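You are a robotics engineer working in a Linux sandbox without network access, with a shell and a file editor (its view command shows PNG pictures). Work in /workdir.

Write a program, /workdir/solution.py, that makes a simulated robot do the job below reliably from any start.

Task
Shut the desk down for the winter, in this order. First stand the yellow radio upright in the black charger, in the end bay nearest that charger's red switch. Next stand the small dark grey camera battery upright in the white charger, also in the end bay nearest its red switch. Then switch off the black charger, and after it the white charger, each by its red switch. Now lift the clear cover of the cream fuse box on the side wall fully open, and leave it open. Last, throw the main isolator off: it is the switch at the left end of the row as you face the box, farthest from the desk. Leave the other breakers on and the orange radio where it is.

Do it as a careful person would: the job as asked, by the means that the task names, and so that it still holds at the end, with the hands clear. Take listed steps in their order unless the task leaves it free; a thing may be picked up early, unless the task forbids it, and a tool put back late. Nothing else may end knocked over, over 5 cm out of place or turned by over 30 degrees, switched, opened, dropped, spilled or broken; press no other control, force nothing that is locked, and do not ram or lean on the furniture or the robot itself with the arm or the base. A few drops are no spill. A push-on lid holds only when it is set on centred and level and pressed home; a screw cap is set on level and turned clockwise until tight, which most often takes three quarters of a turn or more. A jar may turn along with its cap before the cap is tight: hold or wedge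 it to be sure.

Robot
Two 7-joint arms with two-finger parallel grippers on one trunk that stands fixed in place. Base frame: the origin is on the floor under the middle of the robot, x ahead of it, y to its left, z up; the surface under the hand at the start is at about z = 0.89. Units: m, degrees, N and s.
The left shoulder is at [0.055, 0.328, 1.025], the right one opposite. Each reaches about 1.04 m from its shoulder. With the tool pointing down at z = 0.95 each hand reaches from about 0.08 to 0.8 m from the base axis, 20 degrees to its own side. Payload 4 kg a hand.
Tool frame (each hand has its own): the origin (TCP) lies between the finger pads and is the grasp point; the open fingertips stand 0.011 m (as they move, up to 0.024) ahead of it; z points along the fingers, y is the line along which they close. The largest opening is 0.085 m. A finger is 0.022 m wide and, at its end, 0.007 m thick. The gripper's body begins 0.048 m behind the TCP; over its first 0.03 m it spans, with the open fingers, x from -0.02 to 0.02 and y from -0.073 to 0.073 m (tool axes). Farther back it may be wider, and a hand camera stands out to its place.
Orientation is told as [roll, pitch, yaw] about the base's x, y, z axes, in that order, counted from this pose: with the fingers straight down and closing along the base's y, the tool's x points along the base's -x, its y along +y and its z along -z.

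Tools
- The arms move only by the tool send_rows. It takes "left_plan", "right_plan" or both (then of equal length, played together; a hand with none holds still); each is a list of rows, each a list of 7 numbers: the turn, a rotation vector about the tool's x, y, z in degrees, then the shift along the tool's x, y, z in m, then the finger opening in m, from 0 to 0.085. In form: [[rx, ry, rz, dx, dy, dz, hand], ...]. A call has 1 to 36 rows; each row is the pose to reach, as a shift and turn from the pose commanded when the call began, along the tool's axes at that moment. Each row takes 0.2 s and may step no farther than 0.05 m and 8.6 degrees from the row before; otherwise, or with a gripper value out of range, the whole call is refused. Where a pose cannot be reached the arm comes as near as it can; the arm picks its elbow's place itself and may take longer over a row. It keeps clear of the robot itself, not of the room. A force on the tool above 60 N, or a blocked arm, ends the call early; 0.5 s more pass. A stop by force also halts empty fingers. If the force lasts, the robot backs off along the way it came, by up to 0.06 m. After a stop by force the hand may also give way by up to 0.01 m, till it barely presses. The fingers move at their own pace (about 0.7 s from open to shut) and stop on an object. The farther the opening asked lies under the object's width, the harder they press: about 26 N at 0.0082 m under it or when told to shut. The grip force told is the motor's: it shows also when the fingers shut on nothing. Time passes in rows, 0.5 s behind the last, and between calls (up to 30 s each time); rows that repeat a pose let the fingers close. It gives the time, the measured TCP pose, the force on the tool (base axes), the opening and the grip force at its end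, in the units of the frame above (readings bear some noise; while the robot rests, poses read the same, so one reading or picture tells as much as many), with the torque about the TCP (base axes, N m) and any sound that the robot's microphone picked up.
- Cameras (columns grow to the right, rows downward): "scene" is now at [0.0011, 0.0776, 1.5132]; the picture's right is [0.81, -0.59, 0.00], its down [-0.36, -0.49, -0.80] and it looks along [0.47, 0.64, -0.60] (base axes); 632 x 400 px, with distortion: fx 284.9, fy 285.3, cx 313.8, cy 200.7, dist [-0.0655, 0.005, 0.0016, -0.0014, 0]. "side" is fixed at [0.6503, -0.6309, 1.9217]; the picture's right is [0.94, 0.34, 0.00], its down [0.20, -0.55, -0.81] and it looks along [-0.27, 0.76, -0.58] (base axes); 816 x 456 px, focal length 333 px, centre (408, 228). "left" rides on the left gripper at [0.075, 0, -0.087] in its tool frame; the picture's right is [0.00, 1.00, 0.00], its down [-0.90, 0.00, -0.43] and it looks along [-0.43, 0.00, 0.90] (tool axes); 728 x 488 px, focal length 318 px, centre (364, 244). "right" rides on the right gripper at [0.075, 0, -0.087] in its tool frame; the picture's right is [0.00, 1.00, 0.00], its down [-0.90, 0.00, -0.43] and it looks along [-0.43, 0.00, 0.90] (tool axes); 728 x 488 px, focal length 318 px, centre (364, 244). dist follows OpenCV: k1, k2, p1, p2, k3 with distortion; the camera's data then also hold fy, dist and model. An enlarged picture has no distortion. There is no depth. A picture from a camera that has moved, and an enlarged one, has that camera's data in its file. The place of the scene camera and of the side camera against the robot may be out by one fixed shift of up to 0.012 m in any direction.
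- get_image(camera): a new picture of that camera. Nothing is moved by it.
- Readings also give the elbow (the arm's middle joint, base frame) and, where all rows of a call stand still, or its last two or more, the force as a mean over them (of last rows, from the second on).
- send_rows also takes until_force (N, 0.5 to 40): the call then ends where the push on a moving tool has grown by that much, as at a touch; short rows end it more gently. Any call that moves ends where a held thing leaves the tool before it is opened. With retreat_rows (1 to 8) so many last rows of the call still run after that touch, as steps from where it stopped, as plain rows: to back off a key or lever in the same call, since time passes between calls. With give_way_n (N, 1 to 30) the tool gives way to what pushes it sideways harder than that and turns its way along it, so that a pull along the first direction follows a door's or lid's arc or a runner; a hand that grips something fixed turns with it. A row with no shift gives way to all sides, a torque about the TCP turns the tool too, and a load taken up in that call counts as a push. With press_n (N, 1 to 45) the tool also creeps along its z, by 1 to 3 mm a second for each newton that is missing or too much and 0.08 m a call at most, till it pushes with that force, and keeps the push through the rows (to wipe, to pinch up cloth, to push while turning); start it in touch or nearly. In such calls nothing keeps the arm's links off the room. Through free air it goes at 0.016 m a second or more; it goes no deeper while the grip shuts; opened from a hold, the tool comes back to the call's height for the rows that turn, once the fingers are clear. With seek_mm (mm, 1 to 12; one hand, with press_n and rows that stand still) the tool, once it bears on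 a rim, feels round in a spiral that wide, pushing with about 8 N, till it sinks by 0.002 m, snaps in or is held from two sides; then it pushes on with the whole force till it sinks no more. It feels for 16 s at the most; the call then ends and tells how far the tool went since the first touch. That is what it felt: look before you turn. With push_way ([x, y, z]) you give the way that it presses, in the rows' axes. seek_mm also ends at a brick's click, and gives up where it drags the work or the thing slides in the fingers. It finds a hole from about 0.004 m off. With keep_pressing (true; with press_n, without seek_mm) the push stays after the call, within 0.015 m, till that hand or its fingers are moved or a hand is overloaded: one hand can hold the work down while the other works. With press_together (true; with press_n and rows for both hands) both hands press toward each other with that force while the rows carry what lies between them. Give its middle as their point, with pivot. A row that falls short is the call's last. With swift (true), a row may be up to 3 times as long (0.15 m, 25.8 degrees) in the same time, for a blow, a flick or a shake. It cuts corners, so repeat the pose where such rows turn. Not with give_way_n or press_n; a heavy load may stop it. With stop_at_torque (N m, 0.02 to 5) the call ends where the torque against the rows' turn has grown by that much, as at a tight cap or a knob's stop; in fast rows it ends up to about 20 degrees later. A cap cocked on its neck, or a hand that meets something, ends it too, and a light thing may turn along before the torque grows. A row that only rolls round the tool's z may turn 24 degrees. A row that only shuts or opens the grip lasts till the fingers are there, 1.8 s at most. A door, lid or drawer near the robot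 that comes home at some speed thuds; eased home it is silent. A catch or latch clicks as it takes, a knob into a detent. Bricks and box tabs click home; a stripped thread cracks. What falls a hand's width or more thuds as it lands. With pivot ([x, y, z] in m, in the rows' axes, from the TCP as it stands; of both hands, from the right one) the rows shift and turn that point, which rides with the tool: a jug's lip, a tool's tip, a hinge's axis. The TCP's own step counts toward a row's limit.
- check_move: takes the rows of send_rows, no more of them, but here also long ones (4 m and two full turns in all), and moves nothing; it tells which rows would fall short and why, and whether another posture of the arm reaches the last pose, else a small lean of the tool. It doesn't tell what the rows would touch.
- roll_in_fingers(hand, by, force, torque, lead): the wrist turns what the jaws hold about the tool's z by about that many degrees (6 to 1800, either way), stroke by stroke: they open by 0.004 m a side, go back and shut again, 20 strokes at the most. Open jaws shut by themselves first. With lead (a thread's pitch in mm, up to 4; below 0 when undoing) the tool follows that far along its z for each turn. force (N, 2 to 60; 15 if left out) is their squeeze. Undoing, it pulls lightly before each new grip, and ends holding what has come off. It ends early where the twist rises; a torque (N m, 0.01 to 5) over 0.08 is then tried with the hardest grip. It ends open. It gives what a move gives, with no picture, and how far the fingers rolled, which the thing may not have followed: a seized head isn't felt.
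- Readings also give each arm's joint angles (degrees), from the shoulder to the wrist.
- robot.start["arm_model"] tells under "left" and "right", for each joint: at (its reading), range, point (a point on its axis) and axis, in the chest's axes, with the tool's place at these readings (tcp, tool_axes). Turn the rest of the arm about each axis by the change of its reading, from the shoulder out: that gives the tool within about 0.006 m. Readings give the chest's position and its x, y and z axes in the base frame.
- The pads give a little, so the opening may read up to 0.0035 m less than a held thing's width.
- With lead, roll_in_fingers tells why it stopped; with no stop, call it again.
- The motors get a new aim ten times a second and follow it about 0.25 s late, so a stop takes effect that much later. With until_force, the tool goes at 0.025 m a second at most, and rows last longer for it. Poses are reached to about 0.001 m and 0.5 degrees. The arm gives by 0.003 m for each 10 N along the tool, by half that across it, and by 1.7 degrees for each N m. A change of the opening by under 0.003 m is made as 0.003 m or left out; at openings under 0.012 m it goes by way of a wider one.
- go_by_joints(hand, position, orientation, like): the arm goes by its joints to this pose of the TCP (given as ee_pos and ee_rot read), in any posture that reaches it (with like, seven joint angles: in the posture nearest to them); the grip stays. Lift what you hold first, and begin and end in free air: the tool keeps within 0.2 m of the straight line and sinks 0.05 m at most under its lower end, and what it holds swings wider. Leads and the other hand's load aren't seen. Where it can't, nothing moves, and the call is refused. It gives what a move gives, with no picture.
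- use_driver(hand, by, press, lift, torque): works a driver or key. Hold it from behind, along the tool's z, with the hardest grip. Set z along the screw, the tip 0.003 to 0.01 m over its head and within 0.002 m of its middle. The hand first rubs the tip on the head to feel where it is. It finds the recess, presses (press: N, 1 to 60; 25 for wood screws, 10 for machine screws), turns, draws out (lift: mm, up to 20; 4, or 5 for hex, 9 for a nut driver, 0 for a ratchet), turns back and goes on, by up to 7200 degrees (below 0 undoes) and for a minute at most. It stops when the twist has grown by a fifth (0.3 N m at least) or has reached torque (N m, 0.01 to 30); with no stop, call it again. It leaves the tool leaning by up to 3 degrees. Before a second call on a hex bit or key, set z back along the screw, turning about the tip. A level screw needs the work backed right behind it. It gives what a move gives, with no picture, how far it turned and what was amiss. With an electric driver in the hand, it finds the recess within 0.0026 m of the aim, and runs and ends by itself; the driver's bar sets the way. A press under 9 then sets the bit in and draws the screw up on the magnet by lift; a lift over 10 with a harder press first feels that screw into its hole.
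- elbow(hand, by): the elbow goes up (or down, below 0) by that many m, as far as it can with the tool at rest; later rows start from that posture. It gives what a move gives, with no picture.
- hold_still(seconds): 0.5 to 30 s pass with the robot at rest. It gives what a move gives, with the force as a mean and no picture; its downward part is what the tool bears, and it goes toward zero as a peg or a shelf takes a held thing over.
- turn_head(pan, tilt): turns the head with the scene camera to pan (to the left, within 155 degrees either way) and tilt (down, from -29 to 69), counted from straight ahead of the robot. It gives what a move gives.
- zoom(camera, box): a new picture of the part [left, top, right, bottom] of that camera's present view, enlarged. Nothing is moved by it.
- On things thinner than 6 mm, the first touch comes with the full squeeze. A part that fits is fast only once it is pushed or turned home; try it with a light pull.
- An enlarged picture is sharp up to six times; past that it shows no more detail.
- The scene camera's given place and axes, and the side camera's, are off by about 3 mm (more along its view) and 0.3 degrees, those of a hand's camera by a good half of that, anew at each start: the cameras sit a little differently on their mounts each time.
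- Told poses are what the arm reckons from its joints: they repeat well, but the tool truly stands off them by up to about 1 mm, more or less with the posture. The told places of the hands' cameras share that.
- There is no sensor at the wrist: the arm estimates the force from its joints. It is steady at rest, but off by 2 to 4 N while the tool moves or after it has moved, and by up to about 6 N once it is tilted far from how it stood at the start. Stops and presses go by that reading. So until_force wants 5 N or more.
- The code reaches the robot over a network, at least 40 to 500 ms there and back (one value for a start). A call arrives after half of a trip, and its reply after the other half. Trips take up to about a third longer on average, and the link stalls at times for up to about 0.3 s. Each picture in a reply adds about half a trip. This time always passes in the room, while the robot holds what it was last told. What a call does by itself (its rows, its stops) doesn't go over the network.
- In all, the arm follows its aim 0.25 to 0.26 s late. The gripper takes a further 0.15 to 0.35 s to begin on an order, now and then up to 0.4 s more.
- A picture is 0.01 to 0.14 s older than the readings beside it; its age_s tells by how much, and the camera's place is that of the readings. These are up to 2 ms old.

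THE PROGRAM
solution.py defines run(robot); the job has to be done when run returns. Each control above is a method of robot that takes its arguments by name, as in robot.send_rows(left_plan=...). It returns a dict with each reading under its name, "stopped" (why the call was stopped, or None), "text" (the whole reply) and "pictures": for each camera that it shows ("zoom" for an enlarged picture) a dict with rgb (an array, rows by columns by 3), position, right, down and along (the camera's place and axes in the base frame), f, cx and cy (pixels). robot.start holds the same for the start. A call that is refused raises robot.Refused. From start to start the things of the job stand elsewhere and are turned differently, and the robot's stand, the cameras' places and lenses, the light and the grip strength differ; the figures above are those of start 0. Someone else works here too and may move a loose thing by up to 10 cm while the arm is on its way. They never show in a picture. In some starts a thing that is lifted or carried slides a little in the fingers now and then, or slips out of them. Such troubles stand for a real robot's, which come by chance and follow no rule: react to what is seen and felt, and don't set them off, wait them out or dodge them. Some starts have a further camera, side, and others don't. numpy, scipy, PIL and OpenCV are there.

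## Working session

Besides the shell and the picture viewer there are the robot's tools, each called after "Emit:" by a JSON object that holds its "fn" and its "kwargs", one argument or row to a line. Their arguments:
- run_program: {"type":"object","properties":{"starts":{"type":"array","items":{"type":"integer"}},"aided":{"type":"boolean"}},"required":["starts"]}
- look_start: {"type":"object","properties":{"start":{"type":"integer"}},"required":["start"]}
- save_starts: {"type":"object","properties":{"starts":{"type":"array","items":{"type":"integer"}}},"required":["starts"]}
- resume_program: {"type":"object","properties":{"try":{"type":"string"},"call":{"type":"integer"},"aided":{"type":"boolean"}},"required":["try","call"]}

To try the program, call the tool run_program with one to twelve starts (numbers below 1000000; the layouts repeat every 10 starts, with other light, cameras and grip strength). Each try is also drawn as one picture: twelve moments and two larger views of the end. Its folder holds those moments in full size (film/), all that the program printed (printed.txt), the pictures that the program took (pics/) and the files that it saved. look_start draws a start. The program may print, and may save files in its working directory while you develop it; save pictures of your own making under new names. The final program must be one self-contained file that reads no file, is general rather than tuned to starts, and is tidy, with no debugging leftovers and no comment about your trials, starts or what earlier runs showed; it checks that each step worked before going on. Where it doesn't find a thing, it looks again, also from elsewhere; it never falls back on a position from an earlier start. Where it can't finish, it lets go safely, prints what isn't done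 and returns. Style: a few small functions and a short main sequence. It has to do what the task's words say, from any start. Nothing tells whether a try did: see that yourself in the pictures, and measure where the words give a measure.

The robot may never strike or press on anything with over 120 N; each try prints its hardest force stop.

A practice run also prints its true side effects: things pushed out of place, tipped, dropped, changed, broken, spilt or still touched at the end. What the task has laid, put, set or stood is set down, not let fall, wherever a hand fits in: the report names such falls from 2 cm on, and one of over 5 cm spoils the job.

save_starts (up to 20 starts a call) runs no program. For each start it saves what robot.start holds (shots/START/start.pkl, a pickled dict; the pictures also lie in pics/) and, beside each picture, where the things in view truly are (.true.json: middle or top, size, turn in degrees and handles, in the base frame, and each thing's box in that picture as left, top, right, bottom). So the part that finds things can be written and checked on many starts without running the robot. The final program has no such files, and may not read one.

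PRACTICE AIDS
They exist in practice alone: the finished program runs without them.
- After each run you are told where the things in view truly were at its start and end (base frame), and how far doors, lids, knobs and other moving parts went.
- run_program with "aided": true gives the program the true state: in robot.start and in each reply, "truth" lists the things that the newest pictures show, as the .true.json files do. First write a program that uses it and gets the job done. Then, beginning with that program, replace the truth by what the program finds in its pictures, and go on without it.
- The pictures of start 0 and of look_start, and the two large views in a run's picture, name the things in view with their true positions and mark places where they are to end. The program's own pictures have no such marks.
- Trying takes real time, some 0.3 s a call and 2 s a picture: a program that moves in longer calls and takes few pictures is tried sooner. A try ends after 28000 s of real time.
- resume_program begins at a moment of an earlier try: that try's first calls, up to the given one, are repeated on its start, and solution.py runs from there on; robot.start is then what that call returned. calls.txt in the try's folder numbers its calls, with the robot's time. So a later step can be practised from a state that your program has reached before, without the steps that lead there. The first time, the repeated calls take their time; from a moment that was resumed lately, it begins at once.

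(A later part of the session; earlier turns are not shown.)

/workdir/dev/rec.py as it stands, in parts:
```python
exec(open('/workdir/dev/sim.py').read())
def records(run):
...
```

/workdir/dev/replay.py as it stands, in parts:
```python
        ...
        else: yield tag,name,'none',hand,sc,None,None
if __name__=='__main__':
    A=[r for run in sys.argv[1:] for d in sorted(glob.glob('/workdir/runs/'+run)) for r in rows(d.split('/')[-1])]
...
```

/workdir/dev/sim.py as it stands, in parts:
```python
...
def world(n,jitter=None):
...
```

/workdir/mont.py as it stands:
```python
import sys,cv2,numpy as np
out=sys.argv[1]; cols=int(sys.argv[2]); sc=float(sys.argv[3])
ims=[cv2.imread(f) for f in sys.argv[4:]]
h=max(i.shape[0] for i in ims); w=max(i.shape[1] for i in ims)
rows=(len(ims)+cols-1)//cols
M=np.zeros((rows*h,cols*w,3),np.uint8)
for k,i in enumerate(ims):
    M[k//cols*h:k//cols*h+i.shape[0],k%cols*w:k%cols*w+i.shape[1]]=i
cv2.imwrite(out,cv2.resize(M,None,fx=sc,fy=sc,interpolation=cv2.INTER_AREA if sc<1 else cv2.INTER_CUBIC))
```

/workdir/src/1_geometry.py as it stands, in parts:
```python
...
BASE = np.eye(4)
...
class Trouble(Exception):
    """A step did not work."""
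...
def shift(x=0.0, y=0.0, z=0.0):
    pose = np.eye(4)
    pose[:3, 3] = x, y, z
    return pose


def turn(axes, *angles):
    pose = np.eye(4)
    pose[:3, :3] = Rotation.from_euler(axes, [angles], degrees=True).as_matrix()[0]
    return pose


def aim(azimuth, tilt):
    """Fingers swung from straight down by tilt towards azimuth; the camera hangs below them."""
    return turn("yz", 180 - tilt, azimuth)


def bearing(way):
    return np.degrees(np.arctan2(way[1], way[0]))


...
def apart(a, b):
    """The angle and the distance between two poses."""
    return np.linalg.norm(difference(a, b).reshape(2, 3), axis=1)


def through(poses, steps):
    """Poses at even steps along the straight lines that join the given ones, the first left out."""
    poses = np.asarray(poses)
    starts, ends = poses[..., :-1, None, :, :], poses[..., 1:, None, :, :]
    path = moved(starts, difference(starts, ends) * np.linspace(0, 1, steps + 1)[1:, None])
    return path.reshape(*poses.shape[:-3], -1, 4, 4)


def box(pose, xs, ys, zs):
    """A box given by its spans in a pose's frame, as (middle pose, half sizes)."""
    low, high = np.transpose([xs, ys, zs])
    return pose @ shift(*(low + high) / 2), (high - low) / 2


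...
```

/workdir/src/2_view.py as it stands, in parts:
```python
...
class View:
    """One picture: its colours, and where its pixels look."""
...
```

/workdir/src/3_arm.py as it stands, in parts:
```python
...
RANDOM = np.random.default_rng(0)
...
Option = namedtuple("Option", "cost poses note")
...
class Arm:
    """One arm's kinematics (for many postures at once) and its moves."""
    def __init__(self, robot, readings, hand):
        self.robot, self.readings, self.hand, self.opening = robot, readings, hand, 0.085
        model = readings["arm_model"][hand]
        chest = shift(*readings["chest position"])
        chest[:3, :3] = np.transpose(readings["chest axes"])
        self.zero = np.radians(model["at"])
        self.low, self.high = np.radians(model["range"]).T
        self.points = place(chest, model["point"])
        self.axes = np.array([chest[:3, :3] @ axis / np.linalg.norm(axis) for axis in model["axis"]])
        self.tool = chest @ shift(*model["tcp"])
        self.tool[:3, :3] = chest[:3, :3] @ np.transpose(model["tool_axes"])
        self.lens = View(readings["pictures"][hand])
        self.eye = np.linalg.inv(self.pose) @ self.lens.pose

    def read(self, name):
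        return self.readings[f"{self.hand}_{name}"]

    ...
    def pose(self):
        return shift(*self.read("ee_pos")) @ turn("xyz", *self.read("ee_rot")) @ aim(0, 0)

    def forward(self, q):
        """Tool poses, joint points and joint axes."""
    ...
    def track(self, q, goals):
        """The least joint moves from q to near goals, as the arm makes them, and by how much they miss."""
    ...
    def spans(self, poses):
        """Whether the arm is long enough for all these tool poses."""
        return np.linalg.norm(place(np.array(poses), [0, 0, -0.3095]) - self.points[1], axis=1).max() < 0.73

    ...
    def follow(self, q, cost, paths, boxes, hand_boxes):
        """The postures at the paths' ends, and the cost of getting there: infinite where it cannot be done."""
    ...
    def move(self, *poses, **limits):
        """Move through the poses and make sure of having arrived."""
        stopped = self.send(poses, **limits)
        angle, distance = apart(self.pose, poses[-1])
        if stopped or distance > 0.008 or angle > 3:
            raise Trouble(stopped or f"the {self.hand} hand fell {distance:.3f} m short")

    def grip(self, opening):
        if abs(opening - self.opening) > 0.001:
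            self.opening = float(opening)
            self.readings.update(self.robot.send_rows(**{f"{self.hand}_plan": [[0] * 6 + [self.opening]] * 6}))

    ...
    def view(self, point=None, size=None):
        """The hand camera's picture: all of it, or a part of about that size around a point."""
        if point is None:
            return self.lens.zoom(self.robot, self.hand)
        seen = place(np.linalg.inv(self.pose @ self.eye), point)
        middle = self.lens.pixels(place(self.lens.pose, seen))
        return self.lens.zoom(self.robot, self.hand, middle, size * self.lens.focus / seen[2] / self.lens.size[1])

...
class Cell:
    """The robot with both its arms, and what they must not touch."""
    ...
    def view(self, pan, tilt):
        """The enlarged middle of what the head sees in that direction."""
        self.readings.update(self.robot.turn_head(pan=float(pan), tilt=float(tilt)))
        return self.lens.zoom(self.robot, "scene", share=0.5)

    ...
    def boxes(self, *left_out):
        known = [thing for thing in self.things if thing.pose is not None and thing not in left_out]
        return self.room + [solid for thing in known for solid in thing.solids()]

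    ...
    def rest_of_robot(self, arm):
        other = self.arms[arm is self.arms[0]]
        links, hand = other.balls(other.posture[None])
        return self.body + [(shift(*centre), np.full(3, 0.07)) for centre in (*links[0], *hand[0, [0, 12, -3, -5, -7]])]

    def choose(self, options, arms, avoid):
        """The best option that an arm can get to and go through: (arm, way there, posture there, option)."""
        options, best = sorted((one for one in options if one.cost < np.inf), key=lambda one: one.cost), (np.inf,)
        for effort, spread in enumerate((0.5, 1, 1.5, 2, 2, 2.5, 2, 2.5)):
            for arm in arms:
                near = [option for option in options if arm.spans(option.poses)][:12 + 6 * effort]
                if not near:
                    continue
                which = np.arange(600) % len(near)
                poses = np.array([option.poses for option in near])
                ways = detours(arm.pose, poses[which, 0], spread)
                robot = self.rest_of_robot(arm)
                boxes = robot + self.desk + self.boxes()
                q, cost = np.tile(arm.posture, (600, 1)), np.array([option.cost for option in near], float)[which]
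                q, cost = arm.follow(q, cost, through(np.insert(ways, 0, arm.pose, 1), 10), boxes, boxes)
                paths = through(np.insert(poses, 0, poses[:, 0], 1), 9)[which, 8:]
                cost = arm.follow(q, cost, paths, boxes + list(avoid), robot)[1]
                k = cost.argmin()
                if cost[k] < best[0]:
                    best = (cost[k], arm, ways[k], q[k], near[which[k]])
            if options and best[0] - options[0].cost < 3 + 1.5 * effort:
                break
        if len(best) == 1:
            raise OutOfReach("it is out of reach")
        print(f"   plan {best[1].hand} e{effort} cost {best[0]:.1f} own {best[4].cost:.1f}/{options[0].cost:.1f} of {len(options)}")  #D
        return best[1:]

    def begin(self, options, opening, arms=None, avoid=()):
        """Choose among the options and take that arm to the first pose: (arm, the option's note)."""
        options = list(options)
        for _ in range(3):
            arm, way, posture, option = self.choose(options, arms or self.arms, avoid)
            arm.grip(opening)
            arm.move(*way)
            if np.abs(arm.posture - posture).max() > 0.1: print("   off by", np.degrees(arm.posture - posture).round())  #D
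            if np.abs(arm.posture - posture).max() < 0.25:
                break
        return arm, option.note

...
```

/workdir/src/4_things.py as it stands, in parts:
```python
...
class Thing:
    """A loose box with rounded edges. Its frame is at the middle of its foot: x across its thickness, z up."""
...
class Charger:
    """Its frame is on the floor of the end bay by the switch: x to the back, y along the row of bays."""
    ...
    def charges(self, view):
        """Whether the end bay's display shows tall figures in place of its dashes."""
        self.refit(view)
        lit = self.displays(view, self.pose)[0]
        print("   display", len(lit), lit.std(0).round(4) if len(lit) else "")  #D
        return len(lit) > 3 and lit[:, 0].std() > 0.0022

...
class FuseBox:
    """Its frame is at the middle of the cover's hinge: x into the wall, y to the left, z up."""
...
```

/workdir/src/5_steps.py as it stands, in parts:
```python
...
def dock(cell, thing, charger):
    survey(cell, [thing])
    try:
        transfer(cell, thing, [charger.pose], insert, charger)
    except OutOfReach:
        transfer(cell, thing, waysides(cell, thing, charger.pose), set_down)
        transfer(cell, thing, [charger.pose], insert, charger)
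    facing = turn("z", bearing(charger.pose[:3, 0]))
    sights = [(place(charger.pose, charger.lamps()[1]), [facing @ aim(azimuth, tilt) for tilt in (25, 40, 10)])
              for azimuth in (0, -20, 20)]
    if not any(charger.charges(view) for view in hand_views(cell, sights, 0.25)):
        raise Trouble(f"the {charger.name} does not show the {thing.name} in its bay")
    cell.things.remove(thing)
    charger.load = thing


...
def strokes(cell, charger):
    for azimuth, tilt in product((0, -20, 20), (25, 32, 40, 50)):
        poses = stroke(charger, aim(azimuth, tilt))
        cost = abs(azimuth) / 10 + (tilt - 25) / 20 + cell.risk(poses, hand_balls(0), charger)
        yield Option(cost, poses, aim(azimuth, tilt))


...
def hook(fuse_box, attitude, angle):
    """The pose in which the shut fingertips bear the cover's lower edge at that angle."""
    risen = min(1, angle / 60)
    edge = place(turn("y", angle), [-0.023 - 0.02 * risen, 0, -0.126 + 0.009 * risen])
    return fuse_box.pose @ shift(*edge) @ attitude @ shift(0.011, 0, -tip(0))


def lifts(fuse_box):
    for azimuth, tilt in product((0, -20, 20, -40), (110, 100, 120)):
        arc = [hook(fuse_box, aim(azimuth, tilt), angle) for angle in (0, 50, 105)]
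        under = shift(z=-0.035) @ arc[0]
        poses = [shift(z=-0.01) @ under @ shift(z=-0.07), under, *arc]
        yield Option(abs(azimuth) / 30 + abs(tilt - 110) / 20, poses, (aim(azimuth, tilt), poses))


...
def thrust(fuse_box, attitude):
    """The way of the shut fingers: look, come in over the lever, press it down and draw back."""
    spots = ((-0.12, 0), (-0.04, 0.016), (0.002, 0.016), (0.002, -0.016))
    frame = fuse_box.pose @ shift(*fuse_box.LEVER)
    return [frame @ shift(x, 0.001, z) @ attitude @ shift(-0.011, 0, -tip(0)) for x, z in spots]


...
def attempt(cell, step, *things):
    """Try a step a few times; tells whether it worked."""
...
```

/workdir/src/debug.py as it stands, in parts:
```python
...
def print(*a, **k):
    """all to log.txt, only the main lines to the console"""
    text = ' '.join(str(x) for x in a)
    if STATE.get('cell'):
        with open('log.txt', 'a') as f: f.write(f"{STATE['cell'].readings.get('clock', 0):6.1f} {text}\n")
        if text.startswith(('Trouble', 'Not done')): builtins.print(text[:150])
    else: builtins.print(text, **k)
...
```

```bash
cd /workdir/dev; cat > f4.py <<'E'
exec(open('/workdir/dev/sim.py').read())
def quiet(f,*a):
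    with contextlib.redirect_stdout(io.StringIO()): return f(*a)
def feas(cell,poses,opening=0):
    """best cost over random start postures (no transit)"""
    out=[]
    for arm in cell.arms:
        if not arm.spans(poses): out.append(np.inf); continue
        arm.opening=opening; N=300
        q=RANDOM.uniform(arm.low,arm.high,(N,7))*.8; G=np.tile(poses[0],(N,1,1))
        for _ in range(12): q,miss=arm.track(q,G); q=((q+np.pi)%(2*np.pi)-np.pi).clip(arm.low+.1,arm.high-.1)
        robot=cell.rest_of_robot(arm); boxes=robot+cell.desk+cell.boxes()
        path=through(np.array([poses[0],*poses]),9)[8:]
        cost=arm.follow(q,np.where(miss<.002,0.,np.inf),np.tile(path,(N,1,1,1)),boxes,robot)[1]
        out.append(cost.min())
    return min(out)
if __name__=='__main__':
  for n in (0,2,8,3,1):
    cell,yel,ora,bat,black,white,R=quiet(world,n); fb=FuseBox(); fb.pose=R@shift(.1,.863,1.473)@turn('z',90); cell.things.append(fb)
    print('stand',n)
    for tilt in(100,110,120,130):
        row=[]
        for az in(-60,-40,-20,0,20,40,60):
            arc=[hook(fb,aim(az,tilt),a) for a in(0,50,105)]; under=shift(z=-0.035)@arc[0]
            row.append(feas(cell,[shift(z=-0.01)@under@shift(z=-0.07),under,*arc]))
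        print('  lift',tilt,np.round(row,1))
    fb.is_open=True
    for tilt in(80,90,100,110):
        print('  thrust',tilt,np.round([feas(cell,thrust(fb,aim(az,tilt))) for az in(-30,-15,0,15,30)],1))
E
time python3 f4.py
```

```text
stand 0
  lift 100 [0.6 0.5 inf inf 1.  0.6 0.7]
  lift 110 [0.6 0.7 inf inf inf 0.7 0.7]
  lift 120 [0.7 1.  inf inf inf 0.8 0.7]
  lift 130 [1.3 1.2 inf inf 2.1 0.9 1.3]
  thrust 80 [0.3 0.3 0.4 0.5 0.4]
  thrust 90 [0.3 0.3 0.5 0.5 0.4]
  thrust 100 [0.3 0.4 0.6 0.6 0.5]
  thrust 110 [0.3 0.4 0.8 0.9 0.6]
stand 2
  lift 100 [0.6 0.5 0.9 0.7 0.5 0.6 1. ]
  lift 110 [0.7 0.6 1.2 0.9 0.6 0.6 0.8]
  lift 120 [0.9 0.8 1.2 1.  0.6 0.6 0.8]
  lift 130 [1.4 1.1 0.9 0.8 0.7 0.7 1.3]
  thrust 80 [0.3 0.3 0.5 0.3 0.3]
  thrust 90 [0.3 0.3 0.5 0.3 0.3]
  thrust 100 [0.3 0.4 0.5 0.3 0.3]
  thrust 110 [0.3 0.4 0.6 0.3 0.3]
stand 8
  lift 100 [0.8 0.5 0.7 1.3 0.5 0.5 0.8]
  lift 110 [0.7 0.6 0.9 1.5 0.7 0.7 0.8]
  lift 120 [0.7 0.7 1.  1.6 0.8 0.8 0.9]
  lift 130 [1.3 0.8 1.  1.2 1.  0.8 1.3]
  thrust 80 [0.3 0.3 0.4 0.5 0.3]
  thrust 90 [0.3 0.3 0.4 0.4 0.3]
  thrust 100 [0.3 0.3 0.4 0.5 0.3]
  thrust 110 [0.3 0.3 0.6 0.6 0.3]
stand 3
  lift 100 [0.8 0.5 0.5 0.7 0.7 inf inf]
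  lift 110 [0.9 0.6 0.6 0.6 0.7 inf inf]
  lift 120 [0.9 0.7 0.5 0.6 0.7 1.  inf]
  lift 130 [1.3 0.7 0.6 0.6 0.6 inf inf]
  thrust 80 [0.3 0.3 0.4 0.8 inf]
  thrust 90 [0.3 0.3 0.3 0.6 inf]
  thrust 100 [0.3 0.3 0.3 0.5 0.7]
  thrust 110 [0.3 0.3 0.4 0.4 0.5]
stand 1
  lift 100 [0.6 0.7 0.6 0.9 inf inf inf]
  lift 110 [0.7 0.7 0.6 0.8 inf inf inf]
  lift 120 [0.8 0.8 0.7 0.9 inf inf inf]
  lift 130 [1.3 0.8 0.6 0.8 1.  inf inf]
  thrust 80 [0.3 0.3 0.4 inf inf]
  thrust 90 [0.3 0.3 0.3 0.6 inf]
  thrust 100 [0.3 0.3 0.3 0.6 inf]
  thrust 110 [0.3 0.3 0.4 0.4 0.5]
real	0m50.394s
user	0m50.246s
sys	0m0.184s
```

```bash
cd /workdir; grep -h -m3 "^(" runs/00*/printed.txt | head; python3 - <<'E'
p='src/5_steps.py'; s=open(p).read()
s=s.replace("product((0, -20, 20, -40), (110, 100, 120))","product((0, -20, 20, -40, 40), (110, 100, 120))")
open(p,'w').write(s)
E
cd dev; cat > e2e.py <<'E'
exec(open('/workdir/dev/sim.py').read())
def rehearse(n,seed):
    global RANDOM
    RANDOM=np.random.default_rng(seed); g=globals()
    cell,yel,ora,bat,black,white,R=world(n); fb=FuseBox(); cell.things.append(fb); F=R@shift(.1,.863,1.473)@turn('z',90)
    cell.side_wall=black.pose @ shift(y=0.4) @ turn("z", 90); cell.robot.Refused=KeyError
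    Arm.view=lambda *a:None; Thing.find=lambda *a:True; Charger.refit=lambda *a:None; Charger.charges=lambda *a:True
    Cell.view=lambda *a:None
    cnt={}
    def lean(s,*a): cnt[s.name]=cnt.get(s.name,0)+1; return 1 if cnt[s.name]==1 else -1
    Charger.lean=lean
    def lever(s,*a): cnt['l']=cnt.get('l',0)+1; return [0,0,0] if cnt['l']==1 else [0,0,-1]
    FuseBox.lever=lever
    def find(s,views,wall):
        k=RANDOM.integers(2,5); got=0
        for v in views:
            got+=1
            if got>=k: break
        if got>=2: s.pose=F
        return got>=2
    FuseBox.find=find
    g['seen_hold']=lambda a,t,h:h
    def lower(arm,seat,depth): arm.send([seat]); return 0
    g['lower']=lower; Arm.holds=lambda *a:True
    if not hasattr(Arm,'send0'): Arm.send0=Arm.send
    def send(s,poses,pace=.035,**k):
        if k.get('until_force')==8 and len(poses)==3: s.send0(poses[:2]); return 'touch'
        return s.send0(poses)
    Arm.send=send
    steps=[(dock,yel,black),(dock,bat,white),(switch_off,black),(switch_off,white),(open_cover,fb),(throw_isolator,fb)]
    for st in steps:
        print('STEP',st[0].__name__)
        if not attempt(cell,*st): return st[0].__name__
    return 'ok'
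if __name__=='__main__':
  for a in sys.argv[2:]:
    n=int(a); buf=io.StringIO(); t=time.time()
    with contextlib.redirect_stdout(buf): r=rehearse(n,int(sys.argv[1]))
    out=[]
    for l in buf.getvalue().split('\n'):
        w=l.split()
        if l.startswith('STEP'): out.append('|'+w[1][:4])
        elif l.startswith('   plan'): out.append(w[1][0]+w[2][1:]+':'+w[4].split('.')[0])
        elif l.startswith('Trouble'): out.append('['+l[9:40]+']')
    print(n,r,f'{time.time()-t:.0f}s',' '.join(out),flush=True)
E
export OMP_NUM_THREADS=1; (python3 e2e.py 1 0 1 2 3 4 > /tmp/a.txt 2>&1 & python3 e2e.py 1 5 6 7 8 9 > /tmp/b.txt 2>&1; wait); cat /tmp/a.txt /tmp/b.txt
```

```text
(20, 110) [-51.3, 2.2, -3.3, 138.5, -55.8, -89.2, -145.9]
/workdir/dev/e2e.py:28: UserWarning: Gimbal lock detected. Setting third angle to zero since it is not possible to uniquely determine all angles.
  return s.send0(poses)
/workdir/src/3_arm.py:238: UserWarning: Gimbal lock detected. Setting third angle to zero since it is not possible to uniquely determine all angles.
  arm.grip(opening)
0 ok 17s l0:1 r0:2 |dock l0:4 l0:2 |dock l0:1 l0:6 l0:0 |swit l0:3 |swit l0:1 |open l0:2 l0:1 l0:0 l0:2 l0:1 l1:4 |thro l0:1 l0:2 l4:2 l2:5
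1 dock 14s l0:1 r0:2 |dock r2:5 r1:8 [the black charger does not show] r0:2 r1:9 [the black charger does not show] r0:2 r1:9 [the black charger does not show] r0:2 r1:9 [the black charger does not show] r0:2 r1:9 [the black charger does not show]
2 ok 13s l0:1 r0:2 |dock l0:4 l0:2 |dock l0:1 l2:9 l0:2 |swit l0:1 |swit l1:2 |open l0:1 l0:0 l0:0 l0:0 l0:1 l0:1 l1:3 |thro l0:2 l0:1 l0:2 l0:2
3 dock 14s l0:1 r0:2 |dock r1:6 [the black charger does not show] r0:2 r0:5 [the black charger does not show] r0:2 r0:5 [the black charger does not show] r0:2 r0:5 [the black charger does not show] r0:2 r0:5 [the black charger does not show]
4 ok 18s l0:1 r0:2 |dock l1:7 l0:2 |dock l0:1 l0:6 l0:1 |swit l0:2 |swit l0:1 |open l4:3 l0:0 l0:1 l0:0 l0:0 l0:2 l0:1 l1:4 |thro l0:2 l0:2 l0:2
/workdir/dev/e2e.py:28: UserWarning: Gimbal lock detected. Setting third angle to zero since it is not possible to uniquely determine all angles.
  return s.send0(poses)
5 ok 13s l0:1 r0:2 |dock l1:6 l0:2 |dock l1:2 l0:6 l0:1 |swit l0:3 |swit l0:1 |open l0:1 l0:2 l0:0 l0:2 l0:1 l0:1 l7:4 |thro l0:2 l0:0 l1:3 l1:3
6 dock 16s l0:1 r0:2 |dock r1:5 [the black charger does not show] r0:1 r0:5 [the black charger does not show] r0:1 r0:5 [the black charger does not show] r0:1 r0:5 [the black charger does not show] r0:1 r0:5 [the black charger does not show]
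7 dock 16s l0:1 r0:2 |dock r1:5 [the black charger does not show] r0:1 r0:5 [the black charger does not show] r0:1 r0:5 [the black charger does not show] r0:1 r0:5 [the black charger does not show] r0:1 r0:5 [the black charger does not show]
8 ok 12s l0:1 r0:2 |dock l2:6 l0:2 |dock l0:1 l2:9 l0:1 |swit l1:3 |swit l0:2 |open l0:1 l0:0 l0:0 l0:0 l0:1 l1:3 |thro l1:2 l0:1 l1:3
9 dock 15s l0:1 r0:2 |dock r0:5 [the black charger does not show] r0:1 r0:5 [the black charger does not show] r0:1 r0:5 [the black charger does not show] r0:1 r0:5 [the black charger does not show] r0:1 r0:5 [the black charger does not show]
```

```bash
cd /workdir; python3 - <<'E'
p='src/5_steps.py'; s=open(p).read()
s=s.replace("for tilt in (25, 40, 10)])\n              for azimuth in (0, -20, 20)]","for tilt in (30, 45, 60)])\n              for azimuth in (0, -25, 25)]")
open(p,'w').write(s)
E
cd dev; sed -i '1a import warnings; warnings.simplefilter("ignore")' e2e.py; export OMP_NUM_THREADS=1; (python3 e2e.py 1 1 3 6 7 9 > /tmp/a.txt 2>&1 & python3 e2e.py 2 0 1 2 3 4 8 > /tmp/b.txt 2>&1; wait); cat /tmp/a.txt /tmp/b.txt
```

```text
1 dock 20s l0:1 r0:2 |dock r2:5 r1:8 [the black charger does not show] r0:2 r1:9 [the black charger does not show] r0:2 r1:9 [the black charger does not show] r0:2 r1:9 [the black charger does not show] r0:1 r1:9 [the black charger does not show]
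3 throw_isolator 64s l0:1 r0:2 |dock r1:6 r0:1 |dock r0:2 r1:6 r0:0 |swit r1:3 |swit r0:2 |open l0:2 l0:1 r0:2 r0:1 r0:2 r0:1 r0:1 r0:3 |thro l0:1 l0:0 r3:2 [it is out of reach.] r0:1 r0:0 [it is out of reach.] r0:1 r0:0 r0:1 [it is out of reach.] r0:1 r0:1 r0:1 [it is out of reach.] r0:1 r0:0 r0:1 [it is out of reach.]
6 throw_isolator 44s l0:1 r0:2 |dock r1:5 r0:1 |dock r0:1 r0:5 r0:0 |swit r0:2 |swit r0:1 |open l0:2 l0:2 l0:1 l0:0 l1:3 |thro l0:1 l0:0 r0:2 [it is out of reach.] r0:1 r0:1 r0:1 [it is out of reach.] r0:1 r0:1 [it is out of reach.] r0:1 r0:1 [it is out of reach.] r0:1 r0:1 r0:2 [it is out of reach.]
7 throw_isolator 43s l0:1 r0:2 |dock r1:5 r0:1 |dock r0:1 r0:6 r0:0 |swit r0:2 |swit r0:1 |open l0:2 l0:2 l0:1 l0:0 l1:3 |thro l0:1 l0:0 r0:2 [it is out of reach.] r0:1 r0:1 r0:1 [it is out of reach.] r0:1 r0:1 [it is out of reach.] r0:1 r0:1 [it is out of reach.] r0:1 r0:1 r0:1 [it is out of reach.]
9 throw_isolator 50s l0:1 r0:2 |dock r0:5 r0:2 |dock r0:1 r0:6 r0:0 |swit r0:2 |swit r0:1 |open l0:2 l0:1 r0:2 r0:1 r0:2 r0:1 r0:1 r0:1 r1:3 |thro l0:1 l0:0 l0:0 r1:3 [it is out of reach.] r0:1 r0:2 [it is out of reach.] r0:1 r0:1 r1:2 [it is out of reach.] l0:1 r4:3 [it is out of reach.] r0:1 r0:1 r1:1 [it is out of reach.]
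0 ok 18s l0:1 r0:2 |dock l0:4 l0:2 |dock l0:1 l1:6 l0:0 |swit l0:2 |swit l0:1 |open l0:1 l0:1 l0:0 l0:0 l0:2 l5:5 |thro l0:2 l0:2 l0:2 l0:2
1 dock 19s l0:1 r0:2 |dock r2:5 r1:8 [the black charger does not show] r0:2 r1:9 [the black charger does not show] r0:2 r1:9 [the black charger does not show] r0:2 r1:9 [the black charger does not show] r0:2 r1:9 [the black charger does not show]
2 ok 12s l0:1 r0:2 |dock l0:4 l0:2 |dock l0:2 l2:8 l0:1 |swit l0:1 |swit l1:3 |open l0:2 l0:1 l0:1 l0:1 l0:1 l1:3 |thro l0:2 l0:1 l0:2 l0:1 l0:2
3 open_cover 74s l0:1 r0:2 |dock r2:7 r0:1 |dock r1:2 r1:7 r0:0 |swit r0:2 |swit r0:1 |open l1:2 l0:1 r0:2 l0:1 l1:2 l6:4 [it is out of reach.] l4:4 [the fuse box is not where it se] r1:3 r1:3 r0:2 l0:2 [the fuse box is not where it se] r1:3 r1:3 r0:2 l0:2 [the fuse box is not where it se] r1:3 r1:3 l0:2 [the fuse box is not where it se]
4 ok 17s l0:1 r0:2 |dock l1:7 l0:2 |dock l0:1 l0:6 l0:0 |swit l0:2 |swit l0:1 |open l0:2 l0:1 l0:1 l0:0 l0:2 l2:4 |thro l0:2 l0:2 l1:2 l6:2
8 ok 14s l0:1 r0:2 |dock l1:6 l0:1 |dock l1:2 l0:7 l0:1 |swit l1:3 |swit l0:2 |open l1:1 l0:0 l0:0 l0:0 l0:0 l0:1 l0:2 l1:3 |thro l0:2 l0:1 l1:2
```

```bash
cd /workdir; python3 - <<'E'
p='src/3_arm.py'; s=open(p).read()
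a=s.index('    def begin(self, options, opening, arms=None')
s=s[:a]+'''    def reach(self, options, opening, arms, avoid=()):
        """Choose among the options and take one of these arms to the first pose: (arm, the option's note)."""
        for _ in range(3):
            arm, way, posture, option = self.choose(options, arms, avoid)
            arm.grip(opening)
            arm.move(*way)
            if np.abs(arm.posture - posture).max() > 0.1: print("   off by", np.degrees(arm.posture - posture).round())  #D
            if np.abs(arm.posture - posture).max() < 0.25:
                break
            arms = [arm]
        return arm, option.note

    def busy(self):
        return [arm for arm in self.arms if apart(arm.pose, arm.aside)[1] > 0.05]

    def rest(self):
        """Take the arms aside, out of the head's sight of the desk."""
        for arm in self.busy():
            options = [Option(0, [arm.aside @ aim(azimuth, 0)], None) for azimuth in range(0, 360, 45)]
            with suppress(OutOfReach):
                self.reach(options, arm.opening, [arm], [box(BASE, (0.27, 1), (-0.45, 0.45), (1, 2))])

    def begin(self, options, opening):
        """Begin one of the options: with the arm that is at work if it can, or else afresh with either."""
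        options = [option for option in options if option.cost < np.inf]
        if self.busy() and any(arm.spans(option.poses) for arm in self.arms for option in options):
            with suppress(OutOfReach):
                return self.reach(options, opening, self.busy())
            self.rest()
        return self.reach(options, opening, self.arms)


'''
s=s.replace("options, best = sorted((one for one in options if one.cost < np.inf), key=lambda one: one.cost), (np.inf,)","options, best = sorted(options, key=lambda option: option.cost), (np.inf,)")
s=s.replace("        self.lens = View(readings[\"pictures\"][hand])\n","        self.aside = shift(0.12, 0.6 if hand == \"left\" else -0.6, 1.2)\n        self.lens = View(readings[\"pictures\"][hand])\n")
open(p,'w').write(s)
p='src/5_steps.py'; s=open(p).read()
a=s.index('    facing = turn("z", bearing(charger.pose[:3, 0]))'); b=s.index('        raise Trouble(f"the {charger.name} does not show')
s=s[:a]+'''    arm, _ = cell.begin(strokes(cell, charger), 0)
    if not charger.charges(arm.view()):
'''+s[b:]
open(p,'w').write(s)
E
cd dev; export OMP_NUM_THREADS=1; (python3 e2e.py 1 1 3 6 7 9 0 > /tmp/a.txt 2>&1 & python3 e2e.py 2 0 1 2 3 4 8 > /tmp/b.txt 2>&1; wait); cat /tmp/a.txt /tmp/b.txt
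```

```text
1 ok 14s l0:1 r0:2 |dock r2:5 r1:8 r0:4 |dock r1:2 r1:6 r0:2 |swit r3:6 |swit r0:2 |open r1:3 r0:2 r0:1 r0:1 r0:1 r0:2 l1:1 l0:0 l0:2 |thro l0:1 l0:0 l0:0 l0:1
3 ok 12s l0:1 r0:2 |dock r1:6 r0:4 |dock r0:1 r0:6 r0:2 |swit r1:3 |swit r0:1 |open r2:4 r0:2 r0:0 r0:2 l2:1 l0:1 l0:1 l0:2 |thro l0:1 l0:0 l0:1 l0:1 l0:1
6 ok 15s l0:1 r0:2 |dock r1:5 r0:4 |dock r0:1 r0:5 r0:2 |swit r0:2 |swit r0:1 |open r1:3 r0:2 r0:0 r1:2 l1:2 l3:2 |thro l0:1 l0:0 l0:1 l0:1
7 ok 15s l0:1 r0:2 |dock r1:5 r0:4 |dock r0:1 r0:6 r0:2 |swit r0:2 |swit r0:1 |open r1:3 r0:2 r0:0 r1:2 l1:2 l3:2 |thro l0:1 l0:0 l0:1 l0:1
9 ok 10s l0:1 r0:2 |dock r0:5 r0:4 |dock r0:1 r0:6 r0:2 |swit r0:2 |swit r0:1 |open r1:3 r0:2 r0:2 r0:1 r0:0 r1:2 l2:1 l0:2 |thro l0:1 l0:0 l0:1 l0:1
0 ok 17s l0:1 r0:2 |dock l0:4 l0:5 |dock l0:1 l0:6 l0:2 |swit l0:2 |swit l0:1 |open l0:1 l0:1 l0:0 l0:1 l0:2 l1:4 |thro l0:1 l0:1 l5:2 l7:3
0 ok 31s l0:1 r0:2 |dock l0:4 l0:5 |dock l0:1 l0:6 l0:2 |swit l0:3 |swit l0:1 |open l0:1 l0:1 l0:0 l0:0 l0:1 l5:2 l0:1 [it is out of reach.] l0:1 l0:1 l0:1 l0:1 l0:1 [it is out of reach.] l0:1 l0:1 l0:1 l7:3 l0:2 l0:2 l0:2 l2:4 |thro l1:3 l0:1 l1:3 l0:2 l1:2 l1:3
1 ok 14s l0:1 r0:2 |dock r2:5 r1:8 r0:4 |dock r0:2 r2:8 r0:3 |swit r0:2 |swit r0:1 |open r0:2 r0:1 r0:1 r0:0 r0:1 r1:3 l1:2 l0:0 l0:0 l0:2 |thro l0:1 l0:0 l0:0 l0:0 l0:1
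2 ok 12s l0:1 r0:2 |dock l0:4 l0:5 |dock l0:1 l2:9 l0:4 |swit l0:2 |swit l1:3 |open l0:2 l0:0 l0:1 l0:1 l0:1 l0:1 l2:4 |thro l0:1 l0:1 l0:2 l0:1 l0:2
3 ok 14s l0:1 r0:2 |dock r2:7 r0:4 |dock r1:2 r1:6 r0:2 |swit r1:4 |swit r0:1 |open r4:2 l0:2 l0:1 l0:2 l0:1 l0:0 l3:2 l0:1 l0:2 |thro l0:1 l0:0 l0:2 l0:1 l0:2
4 open_cover 29s l0:1 r0:2 |dock l1:7 l0:5 |dock l0:1 l0:6 l0:2 |swit l0:2 |swit l0:1 |open l0:1 l0:1 l0:0 l0:1 l5:2 l0:1 [it is out of reach.] l0:1 l0:2 l0:1 l2:3 l0:2 [it is out of reach.] l0:1 l0:2 l1:3 l2:2 l0:2 [it is out of reach.] l0:1 l0:2 l0:1 [it is out of reach.] l0:1 l0:2 l0:1 [it is out of reach.]
8 ok 10s l0:1 r0:2 |dock l1:6 l0:4 |dock l0:1 l1:9 l0:3 |swit l0:3 |swit l0:2 |open l1:2 l0:0 l0:0 l0:0 l1:3 |thro l0:1 l0:1 l1:3 l0:2
```

```bash
cd /workdir/runs/015_start60/pics; ls *zoom.png | tail -16 | tr '\n' ' '; python3 /workdir/mont.py /workdir/v/a.png 2 1 $(ls *zoom.png | tail -14 | head -6)
```

```text
093_zoom.png 100_zoom.png 104_zoom.png 106_zoom.png 108_zoom.png 111_zoom.png 113_zoom.png 116_zoom.png 118_zoom.png 121_zoom.png 124_zoom.png 126_zoom.png 129_zoom.png 131_zoom.png 133_zoom.png 136_zoom.png 
```

View /workdir/v/a.png

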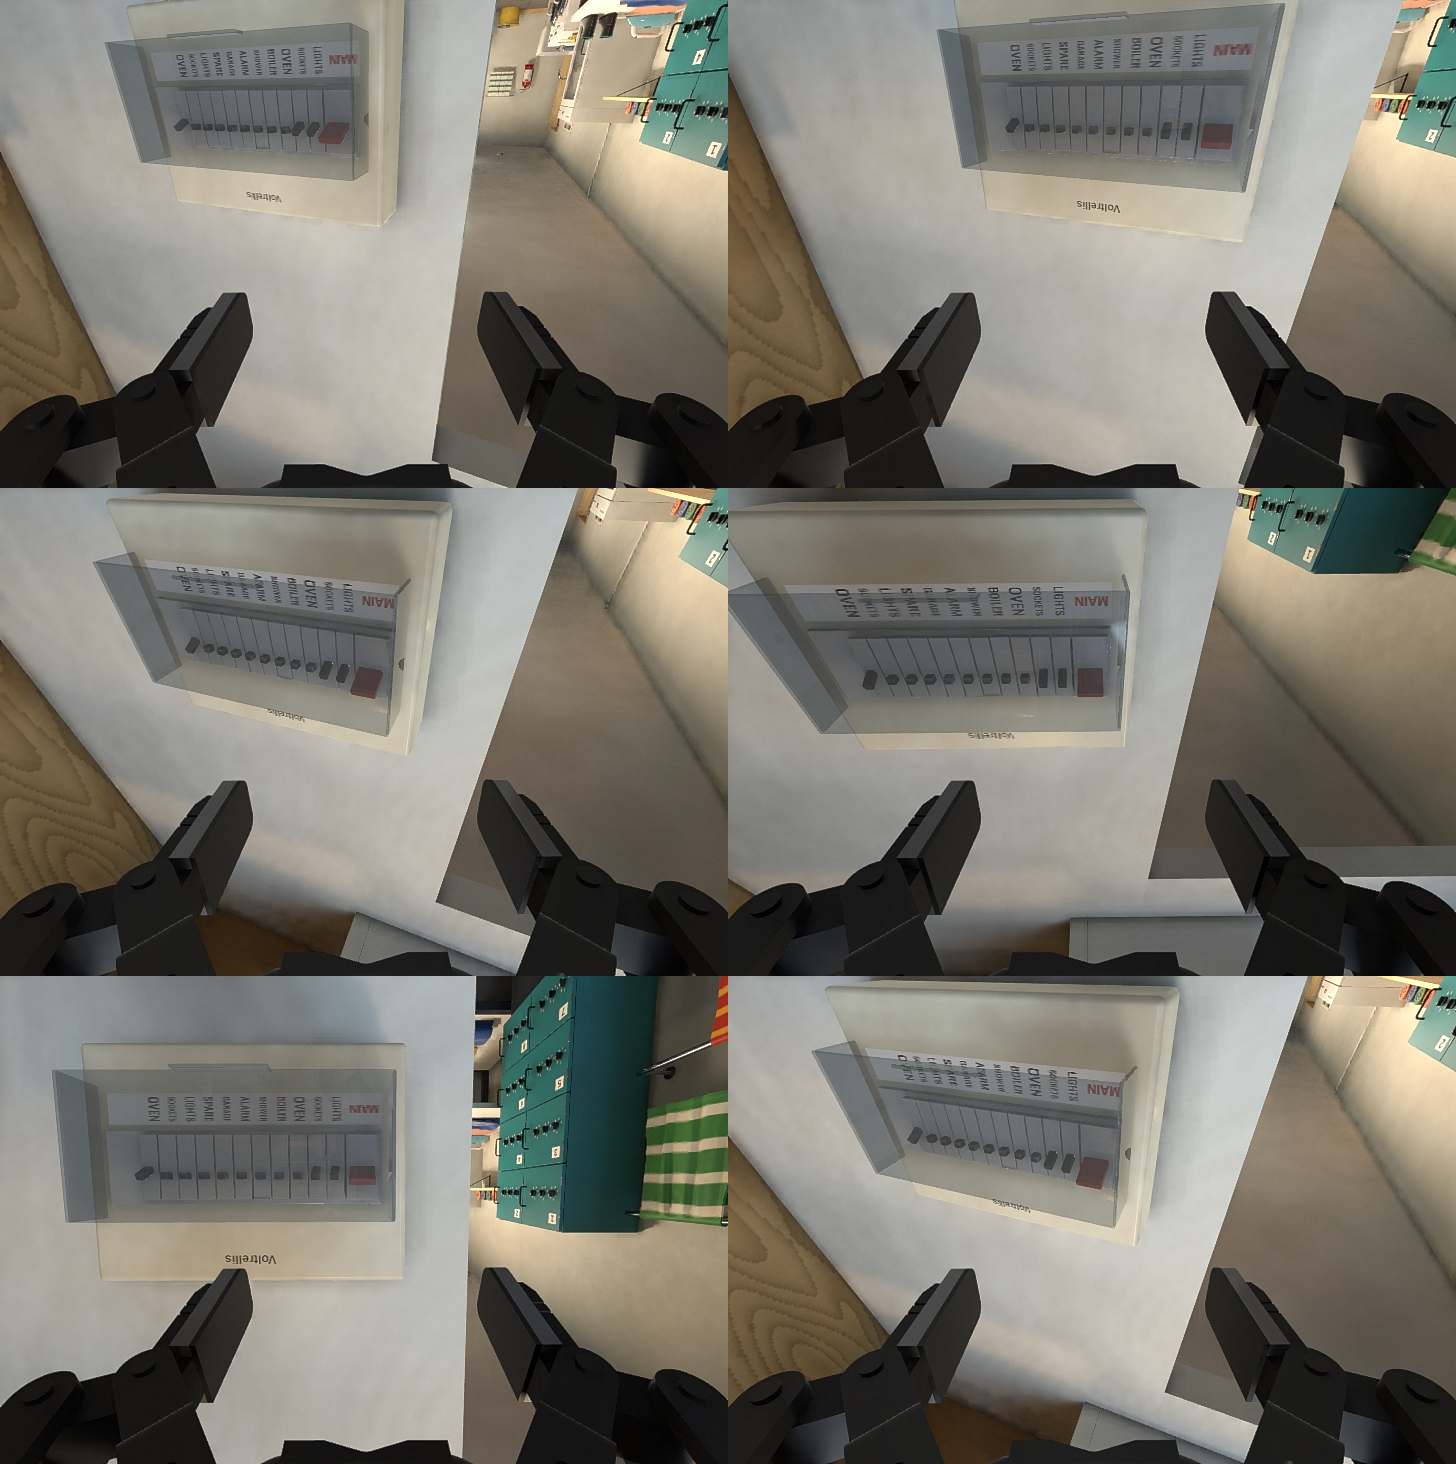

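```bash
cd /workdir/dev; cat > f5.py <<'E'
exec(open('/workdir/dev/f4.py').read().split("if __name__")[0])
cell,yel,ora,bat,black,white,R=quiet(world,0); fb=FuseBox(); fb.pose=R@shift(.1,.863,1.473)@turn('z',90); cell.things.append(fb)
arm=cell.arms[0]; print(np.degrees(arm.posture).round())
for az,tilt in((-40,110),(40,110),(20,100),(-40,100),(40,100),(0,90),(20,90),(-20,90),(-30,100)):
    arc=[hook(fb,aim(az,tilt),a) for a in(0,50,105)]; under=shift(z=-0.035)@arc[0]
    poses=[shift(z=-0.01)@under@shift(z=-0.07),under,*arc]
    arm.opening=0; N=1000
    q=RANDOM.uniform(arm.low,arm.high,(N,7))*.8; G=np.tile(poses[0],(N,1,1))
    for _ in range(12): q,miss=arm.track(q,G); q=((q+np.pi)%(2*np.pi)-np.pi).clip(arm.low+.1,arm.high-.1)
    robot=cell.rest_of_robot(arm); boxes=robot+cell.desk+cell.boxes()
    path=through(np.array([poses[0],*poses]),9)[8:]
    cost=arm.follow(q,np.where(miss<.002,0.,np.inf),np.tile(path,(N,1,1,1)),boxes,robot)[1]
    ok=np.flatnonzero(cost<np.inf); print(az,tilt,len(ok),(miss<.002).sum())
    if len(ok):
      el=arm.forward(q[ok])[1][:,3]
      for k in np.argsort(cost[ok])[::max(1,len(ok)//5)]: print('    ',np.degrees(q[ok[k]]).round(),el[k].round(2),cost[ok[k]].round(1))
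E
python3 f5.py; grep -n "joint angles" /workdir/runs/015_start60/*.txt | tail -2
```

```text
[-110.   -4.  -29.   81.   -2.  102.  -99.]
-40 110 190 733
     [-138.   19.   -7.  129.   74. -101.  149.] [-0.05  0.42  1.42] 0.7
     [  4. -91.  60. 131. -38.  -9. -70.] [-0.36  0.37  1.03] 0.8
     [  -5.  -71.   78.  131. -107.   24.   -6.] [-0.34  0.31  1.17] 0.9
     [  -7.  -58.   88.  131. -101.   40.  -15.] [-0.29  0.3   1.25] 1.1
     [ -4. -36. 111. 131.  80. -69. 157.] [-0.18  0.33  1.37] 1.4
40 110 114 734
     [-14.  27.  33. 120.  97.  92.  36.] [0.24 0.38 1.4 ] 0.7
     [ -21.   25.   23.  120.  -82.  -97. -144.] [0.23 0.4  1.4 ] 0.7
     [-28.  25.  14. 120.  99. 101.  37.] [0.21 0.42 1.41] 0.8
     [  7.  39.  67. 121.  91.  70.  35.] [0.33 0.31 1.35] 0.8
     [ 158.  -26. -154.  119.  -80.  -93. -144.] [0.24 0.39 1.4 ] 0.9
     [ 147.  -25. -168.  119.  -78. -100. -144.] [0.22 0.41 1.41] 1.8
20 100 318 748
     [-43.   1.  -4. 135. 110.  85.  42.] [0.06 0.34 1.45] 1.0
     [ 163.   -1. -152.  134.  115.   80.   40.] [0.08 0.32 1.45] 1.1
     [ 55. -17.  82. 137. 114. 103.  49.] [0.   0.43 1.43] 1.3
     [  51.   13.  105.  137.  -66.  -66. -146.] [0.14 0.26 1.43] 1.5
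     [-113.   23.  -92.  134.  116.  111.   53.] [-0.01  0.47  1.41] 1.7
     [-150.  -40.  -71.  134.  -54.  -33. -168.] [0.3  0.18 1.34] 2.1
-40 100 223 769
     [-135.   10.    2.  124.   80.  -94.  134.] [0.01 0.38 1.44] 0.5
     [  -4.  -76.   58.  126. -125.   -6.    5.] [-0.35  0.31  1.13] 0.7
     [-158.   12.  -26.  123.   82.  -89.  135.] [-0.02  0.35  1.44] 0.8
     [ -92.   13.   52.  125.   78. -106.  131.] [0.05 0.43 1.43] 0.9
     [ -86.   14.   60.  125.   77. -109.  131.] [0.06 0.44 1.43] 1.3
     [-19. -40.  87. 126.  92. -47. 138.] [-0.2   0.25  1.35] 1.8
40 100 155 752
     [-26.  17.  11. 114.  93.  97.  50.] [0.17 0.39 1.43] 0.6
     [ -36.   17.   -0.  114.  -85. -100. -130.] [0.16 0.41 1.43] 0.6
     [  19.   40.   86.  116. -103.  -55. -126.] [0.32 0.25 1.34] 0.7
     [121. -18. 154. 115. 100. 106.  50.] [0.14 0.43 1.43] 0.9
     [ -56.   19.  -26.  113.  -82. -109. -129.] [0.13 0.45 1.42] 1.1
0 90 322 733
     [-157.   44. -142.  136.  116.   87.   82.] [-0.21  0.43  1.33] 1.4
     [-149.   47. -142.  136.  -64.  -95.  -95.] [-0.21  0.47  1.31] 1.5
     [ 161.   30. -150.  136.  -59.  -52. -115.] [-0.13  0.25  1.39] 1.7
     [ 145.  -66.  -17.  136. -114.  111. -110.] [0.38 0.55 1.19] 2.1
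     [-135.   54. -145.  136.  118.  111.   92.] [-0.19  0.56  1.28] 2.3
     [ 42. -54.  30. 137. 115. 111.  93.] [-0.19  0.56  1.27] 2.4
20 90 287 763
     [-42.  -7.  -5. 126.  98.  74.  60.] [0.02 0.3  1.44] 0.6
     [  27.  -16.   51.  127.  -78.  -93. -117.] [-0.03  0.39  1.43] 0.9
     [ 33.  50. 131. 127. 131.  -1.  14.] [0.34 0.16 1.29] 1.2
     [-150.  -50.  -53.  125.   24.    1.  119.] [0.34 0.16 1.29] 1.4
     [  33.   50.  131.  128.  -53.    1. -162.] [0.34 0.16 1.29] 1.8
     [  34.   50.  131.  127. -169.   -0.  -46.] [0.34 0.16 1.29] 2.3
-20 90 291 779
     [-142.  -17.  -10.  132.   74.  -66.  118.] [0.15 0.25 1.43] 0.9
     [ 27. -76.  18. 133. 106.  83. 121.] [-0.3   0.52  1.13] 1.1
     [-14. -55.  41. 133. -63. -28. -84.] [-0.27  0.25  1.27] 1.3
     [ 46. -79.   5. 132. 110. 107. 129.] [-0.22  0.63  1.1 ] 1.8
     [ -29.   36.  142.  133.   74. -111.  104.] [0.27 0.47 1.37] 2.0
     [-41. -37.  45. 133.  37. -14. 169.] [-0.14  0.17  1.36] 2.8
-30 100 291 723
     [-149.    2.  -15.  134.   71.  -85.  138.] [0.05 0.33 1.45] 0.9
     [   2.   -0.  141.  135. -105.   89.  -43.] [0.06 0.35 1.45] 1.1
     [ -26.    1.  112.  136. -106.   89.  -43.] [0.06 0.35 1.45] 1.2
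     [-27. -37.  76. 136.  67. -41. 157.] [-0.17  0.23  1.36] 1.5
     [ 120.  -19.  -87.  133. -110.  111.  -52.] [0.14 0.45 1.42] 1.7
     [-145.   96. -161.  134.  113.   72.  138.] [-0.29  0.55  0.98] 2.1
```

```bash
cd /workdir; sed -i 's/poses = \[shift(z=-0.01) @ under @ shift(z=-0.07), under, \*arc\]/poses = [shift(z=-0.01) @ under @ shift(z=-0.12), under, *arc]/' src/5_steps.py; cd dev; export OMP_NUM_THREADS=1; (for s in 1 3 4; do python3 e2e.py $s 0 4; done > /tmp/a.txt 2>&1 & for s in 2 5 6; do python3 e2e.py $s 0 4; done > /tmp/b.txt 2>&1; wait); cat /tmp/a.txt /tmp/b.txt | sed 's/l0:1 r0:2.*|open//'
```

```text
0 ok 17s  l0:1 l0:1 l0:0 l0:1 l0:2 l1:4 |thro l0:1 l0:1 l5:2 l5:3
4 ok 17s  l1:3 l0:0 l0:0 l0:1 l0:2 l1:4 |thro l0:2 l0:1 l4:2 l5:4
0 ok 17s  l0:1 l0:1 l0:0 l0:1 l0:3 l1:4 |thro l0:2 l0:1 l3:3 l3:3 l2:3 l1:3
4 ok 42s  l0:3 l1:4 [the fuse box is nowhere to be s] l0:1 l1:4 l0:2 l1:3 l0:2 l0:2 l0:1 l4:4 l2:2 l1:3 l0:2 l1:4 l1:4 |thro l0:2 l0:2 l0:1 l1:3 l0:2 l1:3
0 ok 12s  l0:1 l0:1 l0:0 l0:1 l6:4 l1:4 |thro l0:2 l1:3 l3:3 l0:2
4 ok 13s  l1:3 l1:3 l0:2 l0:1 l0:2 l2:4 |thro l3:2 l0:2 l0:1 l2:4
0 ok 14s  l0:1 l0:1 l0:0 l0:0 l0:1 l5:2 l1:4 |thro l1:2 l0:1 l2:3 l0:1 l0:2
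4 ok 22s  l0:1 l0:1 l0:0 l0:1 l5:2 l1:4 |thro l0:2 l0:1 l0:2 l0:1 l0:1 l0:1 l1:4
0 ok 20s  l0:1 l0:1 l0:1 l0:0 l0:1 l0:2 l0:2 l0:1 l0:3 l1:4 |thro l0:2 l3:2 l0:1 l0:2 l0:3 l1:2
4 ok 21s  l1:2 l1:4 l0:1 l0:1 l3:1 l0:1 l2:4 |thro l0:2 l0:2 l1:3 l0:2
0 ok 16s  l0:1 l0:1 l0:1 l0:0 l0:0 l0:1 l4:2 l1:3 |thro l0:2 l0:1 l0:1 l1:3 l0:1 l0:2
4 ok 15s  l0:2 l0:1 l0:0 l0:1 l3:2 l0:1 l0:1 l0:1 l2:5 |thro l1:2 l0:1 l0:2
```

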